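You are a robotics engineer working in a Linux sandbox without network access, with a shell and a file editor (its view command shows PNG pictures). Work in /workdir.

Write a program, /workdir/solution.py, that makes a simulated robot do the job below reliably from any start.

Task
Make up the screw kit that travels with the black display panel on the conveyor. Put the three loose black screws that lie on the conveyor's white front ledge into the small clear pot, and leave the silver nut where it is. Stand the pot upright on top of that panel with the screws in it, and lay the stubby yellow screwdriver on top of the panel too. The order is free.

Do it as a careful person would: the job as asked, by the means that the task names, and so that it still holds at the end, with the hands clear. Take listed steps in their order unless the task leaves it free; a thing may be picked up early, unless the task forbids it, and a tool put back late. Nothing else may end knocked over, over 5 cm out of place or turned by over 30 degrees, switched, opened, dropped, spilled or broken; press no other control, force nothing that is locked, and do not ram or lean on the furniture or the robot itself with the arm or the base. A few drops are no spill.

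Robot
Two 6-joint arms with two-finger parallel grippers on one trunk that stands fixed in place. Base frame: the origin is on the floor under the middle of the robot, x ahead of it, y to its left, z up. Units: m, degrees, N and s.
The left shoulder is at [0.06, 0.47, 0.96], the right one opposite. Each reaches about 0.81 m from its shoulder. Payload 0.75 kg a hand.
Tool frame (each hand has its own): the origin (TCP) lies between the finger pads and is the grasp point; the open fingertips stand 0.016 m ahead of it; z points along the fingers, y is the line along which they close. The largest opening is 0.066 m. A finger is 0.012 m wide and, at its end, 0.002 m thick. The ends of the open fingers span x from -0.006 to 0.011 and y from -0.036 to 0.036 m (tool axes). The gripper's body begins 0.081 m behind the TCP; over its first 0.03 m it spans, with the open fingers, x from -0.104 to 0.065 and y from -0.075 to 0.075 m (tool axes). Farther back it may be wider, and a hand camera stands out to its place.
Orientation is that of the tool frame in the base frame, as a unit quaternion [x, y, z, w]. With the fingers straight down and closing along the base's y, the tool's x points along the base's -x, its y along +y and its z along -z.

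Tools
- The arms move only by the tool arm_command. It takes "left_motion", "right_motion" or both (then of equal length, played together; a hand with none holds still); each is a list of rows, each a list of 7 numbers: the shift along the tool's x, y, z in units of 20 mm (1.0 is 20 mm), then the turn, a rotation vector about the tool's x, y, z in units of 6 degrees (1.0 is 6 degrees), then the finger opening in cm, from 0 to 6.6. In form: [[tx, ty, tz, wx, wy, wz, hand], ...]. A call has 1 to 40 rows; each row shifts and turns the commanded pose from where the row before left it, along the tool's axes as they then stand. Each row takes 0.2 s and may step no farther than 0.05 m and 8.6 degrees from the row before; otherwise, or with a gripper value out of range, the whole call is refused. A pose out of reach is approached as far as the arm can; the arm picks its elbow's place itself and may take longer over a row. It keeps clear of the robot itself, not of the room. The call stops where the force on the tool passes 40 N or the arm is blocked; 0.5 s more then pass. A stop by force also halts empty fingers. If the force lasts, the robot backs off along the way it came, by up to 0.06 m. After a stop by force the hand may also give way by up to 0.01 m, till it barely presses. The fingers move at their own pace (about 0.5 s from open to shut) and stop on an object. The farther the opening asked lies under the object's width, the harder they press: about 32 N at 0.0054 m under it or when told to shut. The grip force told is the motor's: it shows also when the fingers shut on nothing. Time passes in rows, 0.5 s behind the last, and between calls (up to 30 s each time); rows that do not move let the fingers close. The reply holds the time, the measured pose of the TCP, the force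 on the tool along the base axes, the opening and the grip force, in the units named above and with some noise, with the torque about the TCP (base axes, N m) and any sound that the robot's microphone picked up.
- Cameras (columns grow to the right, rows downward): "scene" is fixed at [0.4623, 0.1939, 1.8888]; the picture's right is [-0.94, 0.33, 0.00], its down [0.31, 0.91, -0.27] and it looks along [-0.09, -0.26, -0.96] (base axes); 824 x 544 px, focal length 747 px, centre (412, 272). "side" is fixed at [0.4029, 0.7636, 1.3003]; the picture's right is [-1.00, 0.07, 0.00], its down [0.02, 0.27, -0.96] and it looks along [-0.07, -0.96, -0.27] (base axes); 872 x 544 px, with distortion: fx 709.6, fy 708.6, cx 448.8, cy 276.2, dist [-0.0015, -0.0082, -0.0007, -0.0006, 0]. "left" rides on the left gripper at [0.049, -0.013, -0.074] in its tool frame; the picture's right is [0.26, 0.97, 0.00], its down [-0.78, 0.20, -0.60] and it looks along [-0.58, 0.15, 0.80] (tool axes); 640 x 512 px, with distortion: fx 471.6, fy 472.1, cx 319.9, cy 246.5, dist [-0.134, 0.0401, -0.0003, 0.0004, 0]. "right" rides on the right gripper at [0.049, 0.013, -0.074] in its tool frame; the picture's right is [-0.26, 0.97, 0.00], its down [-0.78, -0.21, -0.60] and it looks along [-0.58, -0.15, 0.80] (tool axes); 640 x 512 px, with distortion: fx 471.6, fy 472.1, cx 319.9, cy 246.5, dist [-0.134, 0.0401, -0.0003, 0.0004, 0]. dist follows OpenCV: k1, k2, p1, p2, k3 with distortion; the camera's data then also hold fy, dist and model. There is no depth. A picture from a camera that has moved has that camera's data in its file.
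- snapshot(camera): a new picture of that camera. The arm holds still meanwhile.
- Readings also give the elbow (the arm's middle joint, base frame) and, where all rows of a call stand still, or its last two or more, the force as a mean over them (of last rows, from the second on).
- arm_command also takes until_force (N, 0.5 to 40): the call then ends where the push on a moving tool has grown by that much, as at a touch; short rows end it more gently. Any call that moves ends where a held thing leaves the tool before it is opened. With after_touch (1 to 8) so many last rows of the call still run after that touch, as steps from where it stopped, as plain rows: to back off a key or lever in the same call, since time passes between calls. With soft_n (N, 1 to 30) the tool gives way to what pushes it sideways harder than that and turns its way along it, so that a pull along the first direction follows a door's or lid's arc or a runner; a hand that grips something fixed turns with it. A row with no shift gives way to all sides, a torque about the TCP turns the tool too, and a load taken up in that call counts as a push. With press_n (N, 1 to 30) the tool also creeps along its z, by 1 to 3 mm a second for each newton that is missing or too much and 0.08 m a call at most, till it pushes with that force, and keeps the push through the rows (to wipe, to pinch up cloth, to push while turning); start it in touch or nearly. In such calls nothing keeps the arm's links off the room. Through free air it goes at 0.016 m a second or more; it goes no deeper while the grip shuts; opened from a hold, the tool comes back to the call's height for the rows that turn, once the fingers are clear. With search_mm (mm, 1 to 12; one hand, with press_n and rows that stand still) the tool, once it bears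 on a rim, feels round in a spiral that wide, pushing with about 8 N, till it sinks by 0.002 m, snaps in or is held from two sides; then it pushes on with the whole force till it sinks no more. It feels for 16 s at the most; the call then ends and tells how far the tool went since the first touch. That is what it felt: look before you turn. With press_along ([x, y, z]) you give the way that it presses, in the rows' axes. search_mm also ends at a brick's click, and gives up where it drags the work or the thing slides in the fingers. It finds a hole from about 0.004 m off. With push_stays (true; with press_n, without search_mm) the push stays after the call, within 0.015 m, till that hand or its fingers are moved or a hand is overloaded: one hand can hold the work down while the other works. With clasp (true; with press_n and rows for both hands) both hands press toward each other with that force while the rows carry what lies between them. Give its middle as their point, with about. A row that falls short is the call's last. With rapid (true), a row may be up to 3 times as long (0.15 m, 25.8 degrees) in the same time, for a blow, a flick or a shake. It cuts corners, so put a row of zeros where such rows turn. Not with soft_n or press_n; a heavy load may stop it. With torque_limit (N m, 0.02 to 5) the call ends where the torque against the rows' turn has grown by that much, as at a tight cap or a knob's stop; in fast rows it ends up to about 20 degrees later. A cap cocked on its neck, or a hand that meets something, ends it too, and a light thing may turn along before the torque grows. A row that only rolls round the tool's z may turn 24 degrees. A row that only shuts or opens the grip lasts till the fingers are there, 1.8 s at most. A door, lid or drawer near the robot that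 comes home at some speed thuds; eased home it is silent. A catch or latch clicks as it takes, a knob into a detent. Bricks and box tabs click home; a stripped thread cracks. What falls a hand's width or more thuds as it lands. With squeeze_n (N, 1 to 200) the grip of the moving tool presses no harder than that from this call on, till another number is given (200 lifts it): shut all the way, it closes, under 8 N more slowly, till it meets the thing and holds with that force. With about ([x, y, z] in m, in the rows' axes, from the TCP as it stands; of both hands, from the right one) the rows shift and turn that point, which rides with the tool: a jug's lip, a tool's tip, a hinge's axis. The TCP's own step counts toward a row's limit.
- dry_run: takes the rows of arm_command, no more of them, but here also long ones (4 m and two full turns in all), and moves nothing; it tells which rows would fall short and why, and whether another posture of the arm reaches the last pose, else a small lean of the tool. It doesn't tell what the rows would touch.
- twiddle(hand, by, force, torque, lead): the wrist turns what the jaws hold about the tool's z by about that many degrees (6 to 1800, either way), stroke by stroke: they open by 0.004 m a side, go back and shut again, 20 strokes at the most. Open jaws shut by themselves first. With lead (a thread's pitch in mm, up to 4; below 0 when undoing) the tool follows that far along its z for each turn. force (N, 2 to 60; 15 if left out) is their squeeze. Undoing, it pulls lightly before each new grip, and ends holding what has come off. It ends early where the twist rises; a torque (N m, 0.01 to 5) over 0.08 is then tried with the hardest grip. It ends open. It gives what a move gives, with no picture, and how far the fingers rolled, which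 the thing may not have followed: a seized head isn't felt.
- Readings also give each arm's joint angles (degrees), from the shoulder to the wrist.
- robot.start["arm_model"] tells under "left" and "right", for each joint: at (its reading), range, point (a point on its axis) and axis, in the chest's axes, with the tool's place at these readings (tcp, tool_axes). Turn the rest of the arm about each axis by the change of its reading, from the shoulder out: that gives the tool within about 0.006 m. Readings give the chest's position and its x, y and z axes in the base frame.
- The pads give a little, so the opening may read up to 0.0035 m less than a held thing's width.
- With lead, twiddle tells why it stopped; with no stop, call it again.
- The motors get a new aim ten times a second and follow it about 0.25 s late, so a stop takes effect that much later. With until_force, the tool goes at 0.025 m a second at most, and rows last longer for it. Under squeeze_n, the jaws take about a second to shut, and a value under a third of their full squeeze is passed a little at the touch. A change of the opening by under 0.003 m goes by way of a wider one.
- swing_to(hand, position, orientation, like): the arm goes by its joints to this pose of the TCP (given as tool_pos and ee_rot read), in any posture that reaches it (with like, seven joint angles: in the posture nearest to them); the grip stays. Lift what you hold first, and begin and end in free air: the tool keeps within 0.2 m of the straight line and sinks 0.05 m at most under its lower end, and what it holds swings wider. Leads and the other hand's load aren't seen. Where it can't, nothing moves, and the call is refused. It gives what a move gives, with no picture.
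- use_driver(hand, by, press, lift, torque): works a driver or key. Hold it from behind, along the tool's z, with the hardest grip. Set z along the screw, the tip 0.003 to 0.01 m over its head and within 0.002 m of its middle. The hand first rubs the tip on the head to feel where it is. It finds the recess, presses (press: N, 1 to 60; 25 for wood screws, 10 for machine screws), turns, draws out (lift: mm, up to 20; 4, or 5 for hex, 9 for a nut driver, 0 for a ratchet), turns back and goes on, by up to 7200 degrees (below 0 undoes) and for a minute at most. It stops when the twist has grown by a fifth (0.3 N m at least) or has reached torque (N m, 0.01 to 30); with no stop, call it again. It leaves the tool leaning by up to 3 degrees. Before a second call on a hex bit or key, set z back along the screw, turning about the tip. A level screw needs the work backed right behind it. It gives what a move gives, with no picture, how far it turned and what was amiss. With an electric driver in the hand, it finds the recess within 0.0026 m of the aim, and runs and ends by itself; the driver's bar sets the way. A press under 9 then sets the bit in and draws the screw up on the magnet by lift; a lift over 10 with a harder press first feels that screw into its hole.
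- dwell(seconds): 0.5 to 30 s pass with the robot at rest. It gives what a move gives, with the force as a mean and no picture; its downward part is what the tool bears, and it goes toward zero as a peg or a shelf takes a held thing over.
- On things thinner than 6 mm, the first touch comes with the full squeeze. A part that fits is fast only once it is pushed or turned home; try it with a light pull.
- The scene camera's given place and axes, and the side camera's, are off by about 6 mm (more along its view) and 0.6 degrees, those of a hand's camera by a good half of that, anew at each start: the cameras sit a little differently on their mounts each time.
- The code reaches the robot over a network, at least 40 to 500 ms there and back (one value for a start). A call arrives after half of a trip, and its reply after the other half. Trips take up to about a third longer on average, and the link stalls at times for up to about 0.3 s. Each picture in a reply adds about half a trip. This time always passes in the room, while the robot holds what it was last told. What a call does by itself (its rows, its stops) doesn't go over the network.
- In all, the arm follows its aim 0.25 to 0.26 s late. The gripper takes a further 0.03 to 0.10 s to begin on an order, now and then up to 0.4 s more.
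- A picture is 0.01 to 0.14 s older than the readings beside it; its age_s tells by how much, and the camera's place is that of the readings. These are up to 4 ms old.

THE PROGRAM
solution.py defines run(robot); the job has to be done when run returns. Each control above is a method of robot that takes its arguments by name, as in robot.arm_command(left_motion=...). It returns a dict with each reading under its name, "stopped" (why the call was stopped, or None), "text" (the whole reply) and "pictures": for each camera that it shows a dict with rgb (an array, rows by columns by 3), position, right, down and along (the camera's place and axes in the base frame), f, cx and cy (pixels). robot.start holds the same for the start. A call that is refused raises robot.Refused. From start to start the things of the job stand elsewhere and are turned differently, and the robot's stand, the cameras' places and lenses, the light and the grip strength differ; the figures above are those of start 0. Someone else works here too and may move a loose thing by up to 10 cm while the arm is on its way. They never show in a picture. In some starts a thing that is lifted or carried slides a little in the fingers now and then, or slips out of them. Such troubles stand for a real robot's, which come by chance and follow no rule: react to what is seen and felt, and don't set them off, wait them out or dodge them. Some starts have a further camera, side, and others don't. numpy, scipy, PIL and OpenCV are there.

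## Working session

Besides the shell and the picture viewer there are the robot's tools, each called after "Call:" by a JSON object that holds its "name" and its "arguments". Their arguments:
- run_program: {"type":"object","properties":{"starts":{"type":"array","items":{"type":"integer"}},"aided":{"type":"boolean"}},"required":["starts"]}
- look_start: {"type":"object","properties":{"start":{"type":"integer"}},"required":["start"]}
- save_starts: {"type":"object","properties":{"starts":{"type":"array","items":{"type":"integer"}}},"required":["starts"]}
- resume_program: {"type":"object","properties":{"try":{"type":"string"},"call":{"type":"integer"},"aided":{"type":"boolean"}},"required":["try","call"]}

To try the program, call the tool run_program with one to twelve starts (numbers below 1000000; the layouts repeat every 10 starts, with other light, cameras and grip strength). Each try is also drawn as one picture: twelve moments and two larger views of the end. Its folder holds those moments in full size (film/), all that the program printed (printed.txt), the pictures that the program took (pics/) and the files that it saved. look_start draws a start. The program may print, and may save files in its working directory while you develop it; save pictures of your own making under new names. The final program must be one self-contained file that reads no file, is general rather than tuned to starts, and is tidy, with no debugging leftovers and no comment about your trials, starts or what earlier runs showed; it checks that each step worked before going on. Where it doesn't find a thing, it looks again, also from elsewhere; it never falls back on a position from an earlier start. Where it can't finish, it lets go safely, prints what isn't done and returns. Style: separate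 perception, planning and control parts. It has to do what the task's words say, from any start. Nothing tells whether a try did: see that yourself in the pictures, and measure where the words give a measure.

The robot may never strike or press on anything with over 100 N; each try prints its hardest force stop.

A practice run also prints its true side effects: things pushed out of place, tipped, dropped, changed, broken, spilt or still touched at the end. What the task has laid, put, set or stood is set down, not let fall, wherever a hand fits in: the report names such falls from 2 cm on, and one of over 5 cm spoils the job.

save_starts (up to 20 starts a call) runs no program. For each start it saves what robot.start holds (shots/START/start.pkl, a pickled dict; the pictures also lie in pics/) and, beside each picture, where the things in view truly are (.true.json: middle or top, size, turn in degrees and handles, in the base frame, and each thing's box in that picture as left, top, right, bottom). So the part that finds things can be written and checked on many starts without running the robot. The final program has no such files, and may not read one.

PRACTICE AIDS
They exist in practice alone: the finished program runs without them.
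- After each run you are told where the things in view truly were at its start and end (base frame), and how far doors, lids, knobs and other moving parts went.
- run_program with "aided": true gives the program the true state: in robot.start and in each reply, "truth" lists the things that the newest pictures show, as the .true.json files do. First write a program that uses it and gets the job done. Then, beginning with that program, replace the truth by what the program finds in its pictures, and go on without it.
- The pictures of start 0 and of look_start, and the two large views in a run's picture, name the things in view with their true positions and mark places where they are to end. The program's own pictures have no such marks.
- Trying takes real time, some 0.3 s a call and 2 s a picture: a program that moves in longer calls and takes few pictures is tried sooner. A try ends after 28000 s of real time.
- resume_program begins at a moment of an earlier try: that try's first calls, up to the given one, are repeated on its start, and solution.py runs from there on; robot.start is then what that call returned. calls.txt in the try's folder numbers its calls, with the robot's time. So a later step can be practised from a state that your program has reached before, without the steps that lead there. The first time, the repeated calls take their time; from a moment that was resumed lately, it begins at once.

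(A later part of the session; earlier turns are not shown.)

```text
truly, at the start (base frame, m): black screw middle [0.373, -0.078, 0.903], turned -90.0 degrees; small pot middle [0.363, 0.006, 0.915], turned 40.0 degrees; black screw middle [0.373, 0.058, 0.903], turned -90.0 degrees; black screw middle [0.353, 0.132, 0.903], turned -90.0 degrees; display panel middle [0.562, 0.069, 1.011], turned -90.0 degrees; stubby screwdriver middle [0.339, 0.258, 0.916], turned -151.0 degrees; conveyor roller middle [0.441, -0.456, 0.881], turned to -0.0 degrees (shut 0.0, open 360.0); conveyor roller middle [0.441, -0.506, 0.881], turned to -0.0 degrees (shut 0.0, open 360.0); conveyor roller middle [0.441, -0.405, 0.881], turned to 0.0 degrees (shut 0.0, open 360.0); front panel screw middle [0.492, 0.024, 1.022], turned to 1440.0 degrees (shut 0.0, open 1440.0); conveyor roller middle [0.441, -0.557, 0.881], turned to -0.0 degrees (shut 0.0, open 360.0); steel nut middle [0.363, 0.37, 0.903], turned -90.0 degrees; conveyor roller middle [0.441, -0.354, 0.881], turned to 0.0 degrees (shut 0.0, open 360.0); conveyor roller middle [0.441, 0.205, 0.881], turned to 0.0 degrees (shut 0.0, open 360.0); conveyor roller middle [0.441, 0.256, 0.881], turned to 0.0 degrees (shut 0.0, open 360.0); conveyor roller middle [0.441, 0.154, 0.881], turned to 0.0 degrees (shut 0.0, open 360.0)
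truly, at the end (base frame, m): black screw middle [0.538, 0.13, 1.032], turned -11.0 degrees; small pot middle [0.541, 0.132, 1.035], turned 51.0 degrees; black screw middle [0.542, 0.136, 1.027], turned 65.0 degrees; black screw middle [0.539, 0.13, 1.027], turned 63.0 degrees; display panel middle [0.562, 0.069, 1.011], turned -90.0 degrees; stubby screwdriver middle [0.54, 0.225, 1.036], turned -165.0 degrees; steel nut middle [0.363, 0.37, 0.903], turned -90.0 degrees; conveyor roller middle [0.441, -0.456, 0.881], turned to -0.0 degrees (shut 0.0, open 360.0); conveyor roller middle [0.441, -0.506, 0.881], turned to -0.0 degrees (shut 0.0, open 360.0); conveyor roller middle [0.441, 0.459, 0.881], turned to 0.0 degrees (shut 0.0, open 360.0); conveyor roller middle [0.441, -0.405, 0.881], turned to 0.0 degrees (shut 0.0, open 360.0); conveyor roller middle [0.441, 0.51, 0.881], turned to 0.0 degrees (shut 0.0, open 360.0); conveyor roller middle [0.441, 0.408, 0.881], turned to 0.0 degrees (shut 0.0, open 360.0); conveyor roller middle [0.441, -0.557, 0.881], turned to -0.0 degrees (shut 0.0, open 360.0); conveyor roller middle [0.441, -0.354, 0.881], turned to 0.0 degrees (shut 0.0, open 360.0); conveyor roller middle [0.441, 0.56, 0.881], turned to 0.0 degrees (shut 0.0, open 360.0)
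truly, parts that move: conveyor roller turns from 0 (shut) to 360 (open) degrees: -0 at the start, -0 to -0 on the way, -0 at the end; conveyor roller turns from 0 (shut) to 360 (open) degrees: -0 at the start, -0 to -0 on the way, -0 at the end; conveyor roller turns from 0 (shut) to 360 (open) degrees: 0 at the start, 0 to 0 on the way, 0 at the end; front panel screw turns from 0 (shut) to 1440 (open) degrees: 1440 at the start, 1440 to 1440 on the way, 1440 at the end; conveyor roller turns from 0 (shut) to 360 (open) degrees: -0 at the start, -0 to -0 on the way, -0 at the end; conveyor roller turns from 0 (shut) to 360 (open) degrees: 0 at the start, 0 to 0 on the way, 0 at the end; conveyor roller turns from 0 (shut) to 360 (open) degrees: 0 at the start, -1.8 to 0 on the way, -1.8 at the end; conveyor roller turns from 0 (shut) to 360 (open) degrees: 0 at the start, 0 to 0 on the way, 0 at the end
Done: the pot with the screws and the screwdriver are on the panel

start 299: the program ran to its end; ended at 334 s after 198 calls; force stops 0; side effects: none; picture: runs/019_start299/film.png
truly, at the start (base frame, m): black screw middle [0.323, -0.178, 0.903], turned -90.0 degrees; small pot middle [0.306, -0.095, 0.915], turned 26.0 degrees; black screw middle [0.323, -0.042, 0.903], turned -90.0 degrees; black screw middle [0.303, 0.032, 0.903], turned -90.0 degrees; display panel middle [0.512, -0.031, 1.011], turned -90.0 degrees; stubby screwdriver middle [0.283, 0.133, 0.916], turned -126.0 degrees; front panel screw middle [0.442, -0.076, 1.022], turned to 1440.0 degrees (shut 0.0, open 1440.0); steel nut middle [0.313, 0.27, 0.903], turned -90.0 degrees; conveyor roller middle [0.391, 0.105, 0.881], turned to 0.0 degrees (shut 0.0,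 open 360.0); conveyor roller middle [0.391, 0.156, 0.881], turned to 0.0 degrees (shut 0.0, open 360.0); conveyor roller middle [0.391, 0.054, 0.881], turned to 0.0 degrees (shut 0.0, open 360.0); conveyor roller middle [0.391, -0.149, 0.881], turned to 0.0 degrees (shut 0.0, open 360.0); conveyor roller middle [0.391, -0.098, 0.881], turned to 0.0 degrees (shut 0.0, open 360.0); conveyor roller middle [0.391, 0.206, 0.881], turned to 0.0 degrees (shut 0.0, open 360.0); conveyor roller middle [0.391, -0.2, 0.881], turned to 0.0 degrees (shut 0.0, open 360.0); conveyor roller middle [0.391, -0.048, 0.881], turned to 0.0 degrees (shut 0.0, open 360.0)
truly, at the end (base frame, m): black screw middle [0.488, 0.028, 1.027], turned -71.0 degrees; small pot middle [0.489, 0.023, 1.035], turned 27.0 degrees; black screw middle [0.491, 0.02, 1.033], turned -78.0 degrees; black screw middle [0.492, 0.026, 1.031], turned -140.0 degrees; display panel middle [0.512, -0.031, 1.011], turned -90.0 degrees; stubby screwdriver middle [0.483, 0.125, 1.036], turned 173.0 degrees; conveyor roller middle [0.391, -0.454, 0.881], turned to 0.0 degrees (shut 0.0, open 360.0); conveyor roller middle [0.391, 0.46, 0.881], turned to 0.0 degrees (shut 0.0, open 360.0); conveyor roller middle [0.391, -0.505, 0.881], turned to 0.0 degrees (shut 0.0, open 360.0); conveyor roller middle [0.391, 0.511, 0.881], turned to 0.0 degrees (shut 0.0, open 360.0); conveyor roller middle [0.391, -0.403, 0.881], turned to 0.0 degrees (shut 0.0, open 360.0); conveyor roller middle [0.391, 0.41, 0.881], turned to 0.0 degrees (shut 0.0, open 360.0); conveyor roller middle [0.391, -0.556, 0.881], turned to -0.0 degrees (shut 0.0, open 360.0); conveyor roller middle [0.391, 0.562, 0.881], turned to 0.0 degrees (shut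 0.0, open 360.0); conveyor roller middle [0.391, -0.352, 0.881], turned to 0.0 degrees (shut 0.0, open 360.0); conveyor roller middle [0.391, -0.606, 0.881], turned to -0.0 degrees (shut 0.0, open 360.0)
truly, parts that move: front panel screw turns from 0 (shut) to 1440 (open) degrees: 1440 at the start, 1440 to 1440 on the way, 1440 at the end; conveyor roller turns from 0 (shut) to 360 (open) degrees: 0 at the start, 0 to 0.1 on the way, 0.1 at the end; conveyor roller turns from 0 (shut) to 360 (open) degrees: 0 at the start, 0 to 0 on the way, 0 at the end; conveyor roller turns from 0 (shut) to 360 (open) degrees: 0 at the start, 0 to 0.1 on the way, 0.1 at the end; conveyor roller turns from 0 (shut) to 360 (open) degrees: 0 at the start, 0 to 0.1 on the way, 0.1 at the end; conveyor roller turns from 0 (shut) to 360 (open) degrees: 0 at the start, 0 to 0.1 on the way, 0.1 at the end; conveyor roller turns from 0 (shut) to 360 (open) degrees: 0 at the start, 0 to 0 on the way, 0 at the end; conveyor roller turns from 0 (shut) to 360 (open) degrees: 0 at the start, 0 to 0 on the way, 0 at the end
Done: the pot with the screws and the screwdriver are on the panel

start 224: the program ran to its end; ended at 337 s after 200 calls; force stops 0; side effects: none; picture: runs/019_start224/film.png
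truly, at the start (base frame, m): black screw middle [0.323, -0.128, 0.903], turned -90.0 degrees; small pot middle [0.329, -0.034, 0.915], turned -95.0 degrees; black screw middle [0.323, 0.008, 0.903], turned -90.0 degrees; black screw middle [0.303, 0.082, 0.903], turned -90.0 degrees; display panel middle [0.512, 0.019, 1.011], turned -90.0 degrees; stubby screwdriver middle [0.305, 0.159, 0.916], turned 145.0 degrees; front panel screw middle [0.442, -0.026, 1.022], turned to 1440.0 degrees (shut 0.0, open 1440.0); conveyor roller middle [0.391, -0.455, 0.881], turned to 0.0 degrees (shut 0.0, open 360.0); conveyor roller middle [0.391, -0.506, 0.881], turned to -0.0 degrees (shut 0.0, open 360.0); conveyor roller middle [0.391, -0.404, 0.881], turned to 0.0 degrees (shut 0.0, open 360.0); conveyor roller middle [0.391, -0.556, 0.881], turned to -0.0 degrees (shut 0.0, open 360.0); conveyor roller middle [0.391, 0.104, 0.881], turned to 0.0 degrees (shut 0.0, open 360.0); conveyor roller middle [0.391, -0.353, 0.881], turned to 0.0 degrees (shut 0.0, open 360.0); conveyor roller middle [0.391, 0.053, 0.881], turned to 0.0 degrees (shut 0.0, open 360.0); conveyor roller middle [0.391, 0.155, 0.881], turned to 0.0 degrees (shut 0.0, open 360.0); conveyor roller middle [0.391, -0.607, 0.881], turned to -0.0 degrees (shut 0.0, open 360.0)
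truly, at the end (base frame, m): black screw middle [0.493, 0.099, 1.027], turned -67.0 degrees; small pot middle [0.494, 0.101, 1.035], turned -65.0 degrees; black screw middle [0.492, 0.101, 1.032], turned 79.0 degrees; black screw middle [0.495, 0.107, 1.03], turned 8.0 degrees; display panel middle [0.512, 0.019, 1.011], turned -90.0 degrees; stubby screwdriver middle [0.511, 0.186, 1.036], turned 176.0 degrees; steel nut middle [0.313, 0.32, 0.903], turned -90.0 degrees; conveyor roller middle [0.391, -0.455, 0.881], turned to 0.0 degrees (shut 0.0, open 360.0); conveyor roller middle [0.391, -0.506, 0.881], turned to -0.0 degrees (shut 0.0, open 360.0); conveyor roller middle [0.391, 0.46, 0.881], turned to 0.0 degrees (shut 0.0, open 360.0); conveyor roller middle [0.391, 0.51, 0.881], turned to 0.0 degrees (shut 0.0, open 360.0); conveyor roller middle [0.391, -0.404, 0.881], turned to 0.0 degrees (shut 0.0, open 360.0); conveyor roller middle [0.391, 0.409, 0.881], turned to 0.0 degrees (shut 0.0, open 360.0); conveyor roller middle [0.391, -0.556, 0.881], turned to -0.0 degrees (shut 0.0, open 360.0); conveyor roller middle [0.391, 0.561, 0.881], turned to 0.0 degrees (shut 0.0, open 360.0); conveyor roller middle [0.391, -0.353, 0.881], turned to 0.0 degrees (shut 0.0, open 360.0)
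truly, parts that move: front panel screw turns from 0 (shut) to 1440 (open) degrees: 1440 at the start, 1440 to 1440 on the way, 1440 at the end; conveyor roller turns from 0 (shut) to 360 (open) degrees: 0 at the start, 0 to 0 on the way, 0 at the end; conveyor roller turns from 0 (shut) to 360 (open) degrees: -0 at the start, -0 to -0 on the way, -0 at the end; conveyor roller turns from 0 (shut) to 360 (open) degrees: 0 at the start, 0 to 0 on the way, 0 at the end; conveyor roller turns from 0 (shut) to 360 (open) degrees: -0 at the start, -0 to -0 on the way, -0 at the end; conveyor roller turns from 0 (shut) to 360 (open) degrees: 0 at the start, -0.1 to 0 on the way, -0.1 at the end; conveyor roller turns from 0 (shut) to 360 (open) degrees: 0 at the start, 0 to 0 on the way, 0 at the end; conveyor roller turns from 0 (shut) to 360 (open) degrees: 0 at the start, -0.1 to 0 on the way, -0.1 at the end
Done: the pot with the screws and the screwdriver are on the panel

start 120: the program ran to its end; ended at 325 s after 199 calls; force stops 0; side effects: none; picture: runs/019_start120/film.png
truly, at the start (base frame, m): black screw middle [0.373, -0.178, 0.903], turned -90.0 degrees; small pot middle [0.349, -0.094, 0.915], turned -158.0 degrees; black screw middle [0.373, -0.042, 0.903], turned -90.0 degrees; black screw middle [0.353, 0.032, 0.903], turned -90.0 degrees; display panel middle [0.562, -0.031, 1.011], turned -90.0 degrees; stubby screwdriver middle [0.357, 0.163, 0.916], turned -148.0 degrees; front panel screw middle [0.492, -0.076, 1.022], turned to 1440.0 degrees (shut 0.0, open 1440.0); conveyor roller middle [0.441, 0.46, 0.881], turned to 0.0 degrees (shut 0.0, open 360.0); conveyor roller middle [0.441, -0.2, 0.881],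 turned to 0.0 degrees (shut 0.0, open 360.0); conveyor roller middle [0.441, 0.511, 0.881], turned to 0.0 degrees (shut 0.0, open 360.0); conveyor roller middle [0.441, -0.149, 0.881], turned to 0.0 degrees (shut 0.0, open 360.0); conveyor roller middle [0.441, 0.41, 0.881], turned to 0.0 degrees (shut 0.0, open 360.0); conveyor roller middle [0.441, -0.251, 0.881], turned to 0.0 degrees (shut 0.0, open 360.0); conveyor roller middle [0.441, 0.562, 0.881], turned to 0.0 degrees (shut 0.0, open 360.0); conveyor roller middle [0.441, -0.098, 0.881], turned to 0.0 degrees (shut 0.0, open 360.0); conveyor roller middle [0.441, -0.302, 0.881], turned to 0.0 degrees (shut 0.0, open 360.0)
truly, at the end (base frame, m): black screw middle [0.539, 0.062, 1.032], turned 56.0 degrees; small pot middle [0.543, 0.065, 1.035], turned -156.0 degrees; black screw middle [0.541, 0.063, 1.027], turned -80.0 degrees; black screw middle [0.543, 0.07, 1.027], turned -93.0 degrees; display panel middle [0.562, -0.031, 1.011], turned -90.0 degrees; stubby screwdriver middle [0.549, 0.145, 1.036], turned 165.0 degrees; conveyor roller middle [0.441, -0.454, 0.881], turned to 0.0 degrees (shut 0.0, open 360.0); conveyor roller middle [0.441, -0.505, 0.881], turned to 0.0 degrees (shut 0.0, open 360.0); conveyor roller middle [0.441, 0.46, 0.881], turned to 0.0 degrees (shut 0.0, open 360.0); conveyor roller middle [0.441, 0.511, 0.881], turned to 0.0 degrees (shut 0.0, open 360.0); conveyor roller middle [0.441, -0.403, 0.881], turned to 0.0 degrees (shut 0.0, open 360.0); conveyor roller middle [0.441, 0.41, 0.881], turned to 0.0 degrees (shut 0.0, open 360.0); conveyor roller middle [0.441, -0.556, 0.881], turned to -0.0 degrees (shut 0.0, open 360.0); conveyor roller middle [0.441, 0.562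, 0.881], turned to 0.0 degrees (shut 0.0, open 360.0); steel nut middle [0.363, 0.27, 0.903], turned -90.0 degrees; conveyor roller middle [0.441, -0.352, 0.881], turned to 0.0 degrees (shut 0.0, open 360.0)
truly, parts that move: front panel screw turns from 0 (shut) to 1440 (open) degrees: 1440 at the start, 1440 to 1440 on the way, 1440 at the end; conveyor roller turns from 0 (shut) to 360 (open) degrees: 0 at the start, 0 to 0 on the way, 0 at the end; conveyor roller turns from 0 (shut) to 360 (open) degrees: 0 at the start, 0 to 0.1 on the way, 0.1 at the end; conveyor roller turns from 0 (shut) to 360 (open) degrees: 0 at the start, 0 to 0 on the way, 0 at the end; conveyor roller turns from 0 (shut) to 360 (open) degrees: 0 at the start, 0 to 0.1 on the way, 0.1 at the end; conveyor roller turns from 0 (shut) to 360 (open) degrees: 0 at the start, 0 to 0 on the way, 0 at the end; conveyor roller turns from 0 (shut) to 360 (open) degrees: 0 at the start, 0 to 0 on the way, 0 at the end; conveyor roller turns from 0 (shut) to 360 (open) degrees: 0 at the start, 0 to 0 on the way, 0 at the end
Done: the pot with the screws and the screwdriver are on the panel

start 121: the program ran to its end; ended at 291 s after 207 calls; force stops 0; side effects: none; picture: runs/019_start121/film.png
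truly, at the start (base frame, m): black screw middle [0.323, -0.128, 0.903], turned -90.0 degrees; small pot middle [0.321, -0.043, 0.915], turned -31.0 degrees; black screw middle [0.323, 0.008, 0.903], turned -90.0 degrees; black screw middle [0.303, 0.082, 0.903], turned -90.0 degrees; display panel middle [0.512, 0.019, 1.011], turned -90.0 degrees; stubby screwdriver middle [0.31, 0.206, 0.916], turned 14.0 degrees; front panel screw middle [0.442, -0.026, 1.022], turned to 1440.0 degrees (shut 0.0, open 1440.0); conveyor roller middle [0.391, -0.455, 0.881], turned to 0.0 degrees (shut 0.0, open 360.0); conveyor roller middle [0.391, -0.506, 0.881], turned to -0.0 degrees (shut 0.0, open 360.0); conveyor roller middle [0.391, -0.404, 0.881], turned to 0.0 degrees (shut 0.0, open 360.0); conveyor roller middle [0.391, -0.556, 0.881], turned to -0.0 degrees (shut 0.0, open 360.0); conveyor roller middle [0.391, -0.353, 0.881], turned to 0.0 degrees (shut 0.0, open 360.0); conveyor roller middle [0.391, 0.155, 0.881], turned to 0.0 degrees (shut 0.0, open 360.0); conveyor roller middle [0.391, 0.104, 0.881], turned to 0.0 degrees (shut 0.0, open 360.0); conveyor roller middle [0.391, -0.607, 0.881], turned to -0.0 degrees (shut 0.0, open 360.0); conveyor roller middle [0.391, 0.206, 0.881], turned to 0.0 degrees (shut 0.0, open 360.0)
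truly, at the end (base frame, m): black screw middle [0.477, 0.075, 1.027], turned -38.0 degrees; small pot middle [0.481, 0.072, 1.035], turned 20.0 degrees; black screw middle [0.485, 0.071, 1.034], turned -26.0 degrees; black screw middle [0.48, 0.073, 1.031], turned -116.0 degrees; display panel middle [0.512, 0.017, 1.011], turned -90.0 degrees; stubby screwdriver middle [0.491, 0.171, 1.036], turned 1.0 degrees; steel nut middle [0.313, 0.32, 0.903], turned -90.0 degrees; conveyor roller middle [0.391, -0.455, 0.881], turned to 0.0 degrees (shut 0.0, open 360.0); conveyor roller middle [0.391, 0.46, 0.881], turned to 0.0 degrees (shut 0.0, open 360.0); conveyor roller middle [0.391, -0.506, 0.881], turned to -0.0 degrees (shut 0.0, open 360.0); conveyor roller middle [0.391, 0.51, 0.881], turned to 0.0 degrees (shut 0.0, open 360.0); conveyor roller middle [0.391, -0.404, 0.881], turned to 0.0 degrees (shut 0.0, open 360.0); conveyor roller middle [0.391, 0.409, 0.881], turned to 0.0 degrees (shut 0.0, open 360.0); conveyor roller middle [0.391, -0.556, 0.881], turned to -0.0 degrees (shut 0.0, open 360.0); conveyor roller middle [0.391, 0.561, 0.881], turned to 0.0 degrees (shut 0.0, open 360.0); conveyor roller middle [0.391, -0.353, 0.881], turned to 0.0 degrees (shut 0.0, open 360.0)
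truly, parts that move: front panel screw turns from 0 (shut) to 1440 (open) degrees: 1440 at the start, 1440 to 1440 on the way, 1440 at the end; conveyor roller turns from 0 (shut) to 360 (open) degrees: 0 at the start, 0 to 0 on the way, 0 at the end; conveyor roller turns from 0 (shut) to 360 (open) degrees: -0 at the start, -0 to -0 on the way, -0 at the end; conveyor roller turns from 0 (shut) to 360 (open) degrees: 0 at the start, 0 to 0 on the way, 0 at the end; conveyor roller turns from 0 (shut) to 360 (open) degrees: -0 at the start, -0 to -0 on the way, -0 at the end; conveyor roller turns from 0 (shut) to 360 (open) degrees: 0 at the start, 0 to 0 on the way, 0 at the end; conveyor roller turns from 0 (shut) to 360 (open) degrees: 0 at the start, -1.5 to 0 on the way, -1.5 at the end; conveyor roller turns from 0 (shut) to 360 (open) degrees: 0 at the start, -1.9 to 5.9 on the way, 5.9 at the end
Done: the pot with the screws and the screwdriver are on the panel

start 122: the program ran to its end; ended at 277 s after 189 calls; force stops 0; side effects: none; picture: runs/019_start122/film.png
truly, at the start (base frame, m): black screw middle [0.323, -0.078, 0.903], turned -90.0 degrees; small pot middle [0.332, -0.027, 0.915], turned -175.0 degrees; black screw middle [0.323, 0.058, 0.903], turned -90.0 degrees; black screw middle [0.303, 0.132, 0.903], turned -90.0 degrees; display panel middle [0.512, 0.069, 1.011], turned -90.0 degrees; stubby screwdriver middle [0.306, 0.263, 0.916], turned -148.0 degrees; front panel screw middle [0.442, 0.024, 1.022], turned to 1440.0 degrees (shut 0.0, open 1440.0); conveyor roller middle [0.391, -0.456, 0.881], turned to -0.0 degrees (shut 0.0, open 360.0); conveyor roller middle [0.391, -0.506, 0.881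], turned to -0.0 degrees (shut 0.0, open 360.0); conveyor roller middle [0.391, -0.405, 0.881], turned to 0.0 degrees (shut 0.0, open 360.0); conveyor roller middle [0.391, -0.557, 0.881], turned to -0.0 degrees (shut 0.0, open 360.0); conveyor roller middle [0.391, -0.354, 0.881], turned to 0.0 degrees (shut 0.0, open 360.0); conveyor roller middle [0.391, -0.608, 0.881], turned to -0.0 degrees (shut 0.0, open 360.0); conveyor roller middle [0.391, 0.154, 0.881], turned to 0.0 degrees (shut 0.0, open 360.0); conveyor roller middle [0.391, 0.103, 0.881], turned to 0.0 degrees (shut 0.0, open 360.0); conveyor roller middle [0.391, 0.205, 0.881], turned to 0.0 degrees (shut 0.0, open 360.0)
truly, at the end (base frame, m): black screw middle [0.485, 0.129, 1.027], turned 138.0 degrees; small pot middle [0.486, 0.127, 1.035], turned -165.0 degrees; black screw middle [0.487, 0.127, 1.032], turned 19.0 degrees; black screw middle [0.489, 0.123, 1.027], turned -35.0 degrees; display panel middle [0.512, 0.069, 1.011], turned -90.0 degrees; stubby screwdriver middle [0.488, 0.221, 1.036], turned -167.0 degrees; steel nut middle [0.313, 0.37, 0.903], turned -90.0 degrees; conveyor roller middle [0.391, 0.459, 0.881], turned to 0.0 degrees (shut 0.0, open 360.0); conveyor roller middle [0.391, -0.456, 0.881], turned to -0.0 degrees (shut 0.0, open 360.0); conveyor roller middle [0.391, -0.506, 0.881], turned to -0.0 degrees (shut 0.0, open 360.0); conveyor roller middle [0.391, 0.51, 0.881], turned to 0.0 degrees (shut 0.0, open 360.0); conveyor roller middle [0.391, 0.408, 0.881], turned to 0.0 degrees (shut 0.0, open 360.0); conveyor roller middle [0.391, -0.405, 0.881], turned to 0.0 degrees (shut 0.0, open 360.0); conveyor roller middle [0.391, -0.557, 0.881], turned to -0.0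 degrees (shut 0.0, open 360.0); conveyor roller middle [0.391, 0.56, 0.881], turned to 0.0 degrees (shut 0.0, open 360.0); conveyor roller middle [0.391, -0.354, 0.881], turned to 0.0 degrees (shut 0.0, open 360.0)
truly, parts that move: front panel screw turns from 0 (shut) to 1440 (open) degrees: 1440 at the start, 1440 to 1440 on the way, 1440 at the end; conveyor roller turns from 0 (shut) to 360 (open) degrees: -0 at the start, -0 to -0 on the way, -0 at the end; conveyor roller turns from 0 (shut) to 360 (open) degrees: -0 at the start, -0 to -0 on the way, -0 at the end; conveyor roller turns from 0 (shut) to 360 (open) degrees: 0 at the start, 0 to 0 on the way, 0 at the end; conveyor roller turns from 0 (shut) to 360 (open) degrees: -0 at the start, -0 to -0 on the way, -0 at the end; conveyor roller turns from 0 (shut) to 360 (open) degrees: 0 at the start, 0 to 0 on the way, 0 at the end; conveyor roller turns from 0 (shut) to 360 (open) degrees: -0 at the start, -0 to -0 on the way, -0 at the end; conveyor roller turns from 0 (shut) to 360 (open) degrees: 0 at the start, 0 to 0 on the way, -0 at the end
Done: the pot with the screws and the screwdriver are on the panel

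start 123: the program ran to its end; ended at 319 s after 213 calls; force stops 0; side effects: none; picture: runs/019_start123/film.png
truly, at the start (base frame, m): black screw middle [0.323, -0.128, 0.903], turned -90.0 degrees; small pot middle [0.305, -0.071, 0.915], turned -46.0 degrees; black screw middle [0.323, 0.008, 0.903], turned -90.0 degrees; black screw middle [0.303, 0.082, 0.903], turned -90.0 degrees; display panel middle [0.512, 0.019, 1.011], turned -90.0 degrees; stubby screwdriver middle [0.314, 0.254, 0.916], turned -155.0 degrees; front panel screw middle [0.442, -0.026, 1.022], turned to 1440.0 degrees (shut 0.0, open 1440.0); conveyor roller middle [0.391, 0.104, 0.881], turned to 0.0 degrees (shut 0.0, open 360.0); conveyor roller middle [0.391, -0.099, 0.881], turned to 0.0 degrees (shut 0.0, open 360.0); conveyor roller middle [0.391, -0.15, 0.881], turned to 0.0 degrees (shut 0.0, open 360.0); conveyor roller middle [0.391, 0.053, 0.881], turned to 0.0 degrees (shut 0.0, open 360.0); conveyor roller middle [0.391, 0.155, 0.881], turned to 0.0 degrees (shut 0.0, open 360.0); conveyor roller middle [0.391, -0.048, 0.881], turned to 0.0 degrees (shut 0.0, open 360.0); conveyor roller middle [0.391, -0.201, 0.881], turned to 0.0 degrees (shut 0.0, open 360.0); conveyor roller middle [0.391, 0.002, 0.881], turned to 0.0 degrees (shut 0.0, open 360.0); conveyor roller middle [0.391, 0.206, 0.881], turned to 0.0 degrees (shut 0.0, open 360.0)
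truly, at the end (base frame, m): black screw middle [0.49, 0.106, 1.027], turned -52.0 degrees; small pot middle [0.492, 0.102, 1.035], turned -5.0 degrees; black screw middle [0.496, 0.1, 1.035], turned -65.0 degrees; black screw middle [0.496, 0.105, 1.03], turned 174.0 degrees; display panel middle [0.512, 0.019, 1.011], turned -90.0 degrees; stubby screwdriver middle [0.495, 0.185, 1.036], turned 174.0 degrees; steel nut middle [0.313, 0.32, 0.903], turned -90.0 degrees; conveyor roller middle [0.391, 0.46, 0.881], turned to 0.0 degrees (shut 0.0, open 360.0); conveyor roller middle [0.391, -0.455, 0.881], turned to 0.0 degrees (shut 0.0, open 360.0); conveyor roller middle [0.391, 0.51, 0.881], turned to 0.0 degrees (shut 0.0, open 360.0); conveyor roller middle [0.391, -0.506, 0.881], turned to -0.0 degrees (shut 0.0, open 360.0); conveyor roller middle [0.391, 0.409, 0.881], turned to 0.0 degrees (shut 0.0, open 360.0); conveyor roller middle [0.391, -0.404, 0.881], turned to 0.0 degrees (shut 0.0, open 360.0); conveyor roller middle [0.391, 0.561, 0.881], turned to 0.0 degrees (shut 0.0, open 360.0); conveyor roller middle [0.391, -0.556, 0.881], turned to -0.0 degrees (shut 0.0, open 360.0); conveyor roller middle [0.391, 0.358, 0.881], turned to 0.0 degrees (shut 0.0, open 360.0)
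truly, parts that move: front panel screw turns from 0 (shut) to 1440 (open) degrees: 1440 at the start, 1440 to 1440 on the way, 1440 at the end; conveyor roller turns from 0 (shut) to 360 (open) degrees: 0 at the start, 0 to 0 on the way, -0 at the end; conveyor roller turns from 0 (shut) to 360 (open) degrees: 0 at the start, 0 to 0 on the way, -0 at the end; conveyor roller turns from 0 (shut) to 360 (open) degrees: 0 at the start, 0 to 0 on the way, 0 at the end; conveyor roller turns from 0 (shut) to 360 (open) degrees: 0 at the start, -0.1 to 0 on the way, -0.1 at the end; conveyor roller turns from 0 (shut) to 360 (open) degrees: 0 at the start, 0 to 0 on the way, -0 at the end; conveyor roller turns from 0 (shut) to 360 (open) degrees: 0 at the start, -0.1 to 0 on the way, -0.1 at the end; conveyor roller turns from 0 (shut) to 360 (open) degrees: 0 at the start, 0 to 0 on the way, 0 at the end
Setback: the screwdriver is not seen where it was
Done: the pot with the screws and the screwdriver are on the panel

start 126: the program ran to its end; ended at 271 s after 168 calls; force stops 1, the hardest at 40 N; side effects: parts pot tipped; picture: runs/019_start126/film.png
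truly, at the start (base frame, m): black screw middle [0.373, -0.178, 0.903], turned -90.0 degrees; small pot middle [0.374, -0.108, 0.915], turned -23.0 degrees; black screw middle [0.373, -0.042, 0.903], turned -90.0 degrees; black screw middle [0.353, 0.032, 0.903], turned -90.0 degrees; display panel middle [0.562, -0.031, 1.011], turned -90.0 degrees; stubby screwdriver middle [0.354, 0.101, 0.916], turned 138.0 degrees; front panel screw middle [0.492, -0.076, 1.022], turned to 1440.0 degrees (shut 0.0, open 1440.0); conveyor roller middle [0.441, -0.2, 0.881], turned to 0.0 degrees (shut 0.0, open 360.0); conveyor roller middle [0.441, -0.149, 0.881], turned to 0.0 degrees (shut 0.0, open 360.0); conveyor roller middle [0.441, -0.251, 0.881], turned to 0.0 degrees (shut 0.0, open 360.0); steel nut middle [0.363, 0.27, 0.903], turned -90.0 degrees; conveyor roller middle [0.441, 0.105, 0.881], turned to 0.0 degrees (shut 0.0, open 360.0); conveyor roller middle [0.441, 0.054, 0.881], turned to 0.0 degrees (shut 0.0, open 360.0); conveyor roller middle [0.441, 0.156, 0.881], turned to 0.0 degrees (shut 0.0, open 360.0); conveyor roller middle [0.441, -0.098, 0.881], turned to 0.0 degrees (shut 0.0, open 360.0); conveyor roller middle [0.441, -0.302, 0.881], turned to 0.0 degrees (shut 0.0, open 360.0)
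truly, at the end (base frame, m): black screw middle [0.388, -0.104, 0.907], turned 174.0 degrees; small pot middle [0.39, -0.103, 0.917], turned -5.0 degrees; black screw middle [0.373, -0.042, 0.903], turned -90.0 degrees; black screw middle [0.388, -0.135, 0.904], turned -70.0 degrees; display panel middle [0.562, -0.031, 1.011], turned -90.0 degrees; stubby screwdriver middle [0.559, 0.138, 1.036], turned 165.0 degrees; conveyor roller middle [0.441, -0.454, 0.881], turned to 0.0 degrees (shut 0.0, open 360.0); conveyor roller middle [0.441, 0.46, 0.881], turned to 0.0 degrees (shut 0.0, open 360.0); conveyor roller middle [0.441, -0.505, 0.881], turned to 0.0 degrees (shut 0.0, open 360.0); conveyor roller middle [0.441, 0.511, 0.881], turned to 0.0 degrees (shut 0.0, open 360.0); conveyor roller middle [0.441, -0.403, 0.881], turned to 0.0 degrees (shut 0.0, open 360.0); conveyor roller middle [0.441, 0.41, 0.881], turned to 0.0 degrees (shut 0.0, open 360.0); conveyor roller middle [0.441, -0.556, 0.881], turned to -0.0 degrees (shut 0.0, open 360.0); steel nut middle [0.363, 0.27, 0.903], turned -90.0 degrees; conveyor roller middle [0.441, 0.359, 0.881], turned to 0.0 degrees (shut 0.0, open 360.0); conveyor roller middle [0.441, -0.352, 0.881], turned to 0.0 degrees (shut 0.0, open 360.0)
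truly, parts that move: front panel screw turns from 0 (shut) to 1440 (open) degrees: 1440 at the start, 1440 to 1440 on the way, 1440 at the end; conveyor roller turns from 0 (shut) to 360 (open) degrees: 0 at the start, -1.3 to 0 on the way, -1.3 at the end; conveyor roller turns from 0 (shut) to 360 (open) degrees: 0 at the start, -1.3 to 0 on the way, -1.3 at the end; conveyor roller turns from 0 (shut) to 360 (open) degrees: 0 at the start, 0 to 0 on the way, 0 at the end; conveyor roller turns from 0 (shut) to 360 (open) degrees: 0 at the start, -1.3 to 0 on the way, -1.3 at the end; conveyor roller turns from 0 (shut) to 360 (open) degrees: 0 at the start, -1.3 to 0 on the way, -1.3 at the end; conveyor roller turns from 0 (shut) to 360 (open) degrees: 0 at the start, 0 to 0 on the way, 0 at the end; conveyor roller turns from 0 (shut) to 360 (open) degrees: 0 at the start, -1.3 to 0 on the way, -1.3 at the end
Setback: the right arm was stopped in row 5 (right hand): the held thing left the tool; the commanded pose is now the measured one
Setback: the right arm was stopped in row 3 (right hand): the force on the tool passed its limit at 40 N (the readings are from after the stop); the commanded pose is now the measured one
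Not done: the pot is not on the panel; only 1 of 3 screws were seen in the pot

start 128: the program ran to its end; ended at 313 s after 180 calls; force stops 0; side effects: none; picture: runs/019_start128/film.png
truly, at the start (base frame, m): black screw middle [0.323, -0.078, 0.903], turned -90.0 degrees; small pot middle [0.303, -0.029, 0.915], turned 135.0 degrees; black screw middle [0.323, 0.058, 0.903], turned -90.0 degrees; black screw middle [0.303, 0.132, 0.903], turned -90.0 degrees; display panel middle [0.512, 0.069, 1.011], turned -90.0 degrees; stubby screwdriver middle [0.294, 0.232, 0.916], turned 30.0 degrees; front panel screw middle [0.442, 0.024, 1.022], turned to 1440.0 degrees (shut 0.0, open 1440.0); conveyor roller middle [0.391, -0.456, 0.881], turned to -0.0 degrees (shut 0.0, open 360.0); conveyor roller middle [0.391, -0.506, 0.881], turned to -0.0 degrees (shut 0.0, open 360.0); conveyor roller middle [0.391, -0.405, 0.881], turned to 0.0 degrees (shut 0.0, open 360.0); conveyor roller middle [0.391, 0.205, 0.881], turned to 0.0 degrees (shut 0.0, open 360.0); conveyor roller middle [0.391, -0.557, 0.881], turned to -0.0 degrees (shut 0.0, open 360.0); conveyor roller middle [0.391, 0.154, 0.881], turned to 0.0 degrees (shut 0.0, open 360.0); conveyor roller middle [0.391, 0.256, 0.881], turned to 0.0 degrees (shut 0.0, open 360.0); conveyor roller middle [0.391, -0.354, 0.881], turned to 0.0 degrees (shut 0.0, open 360.0); conveyor roller middle [0.391, 0.103, 0.881], turned to 0.0 degrees (shut 0.0, open 360.0)
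truly, at the end (base frame, m): black screw middle [0.494, 0.15, 1.033], turned 115.0 degrees; small pot middle [0.493, 0.153, 1.035], turned 166.0 degrees; black screw middle [0.496, 0.158, 1.028], turned 78.0 degrees; black screw middle [0.493, 0.15, 1.027], turned 69.0 degrees; display panel middle [0.512, 0.069, 1.011], turned -90.0 degrees; stubby screwdriver middle [0.541, 0.208, 1.036], turned 49.0 degrees; steel nut middle [0.313, 0.37, 0.903], turned -90.0 degrees; conveyor roller middle [0.391, 0.459, 0.881], turned to 0.0 degrees (shut 0.0, open 360.0); conveyor roller middle [0.391, -0.456, 0.881], turned to -0.0 degrees (shut 0.0, open 360.0); conveyor roller middle [0.391, 0.51, 0.881], turned to 0.0 degrees (shut 0.0, open 360.0); conveyor roller middle [0.391, -0.506, 0.881], turned to -0.0 degrees (shut 0.0, open 360.0); conveyor roller middle [0.391, -0.405, 0.881], turned to 0.0 degrees (shut 0.0, open 360.0); conveyor roller middle [0.391, 0.408, 0.881], turned to 0.0 degrees (shut 0.0, open 360.0); conveyor roller middle [0.391, 0.56, 0.881], turned to 0.0 degrees (shut 0.0, open 360.0); conveyor roller middle [0.391, -0.557, 0.881], turned to -0.0 degrees (shut 0.0, open 360.0); conveyor roller middle [0.391, -0.354, 0.881], turned to 0.0 degrees (shut 0.0, open 360.0)
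truly, parts that move: front panel screw turns from 0 (shut) to 1440 (open) degrees: 1440 at the start, 1440 to 1440 on the way, 1440 at the end; conveyor roller turns from 0 (shut) to 360 (open) degrees: -0 at the start, -0 to -0 on the way, -0 at the end; conveyor roller turns from 0 (shut) to 360 (open) degrees: -0 at the start, -0 to -0 on the way, -0 at the end; conveyor roller turns from 0 (shut) to 360 (open) degrees: 0 at the start, 0 to 0 on the way, 0 at the end; conveyor roller turns from 0 (shut) to 360 (open) degrees: 0 at the start, 0 to 0 on the way, -0 at the end; conveyor roller turns from 0 (shut) to 360 (open) degrees: -0 at the start, -0 to -0 on the way, -0 at the end; conveyor roller turns from 0 (shut) to 360 (open) degrees: 0 at the start, 0 to 0 on the way, -0 at the end; conveyor roller turns from 0 (shut) to 360 (open) degrees: 0 at the start, 0 to 0 on the way, 0 at the end
Done: the pot with the screws and the screwdriver are on the panel
```

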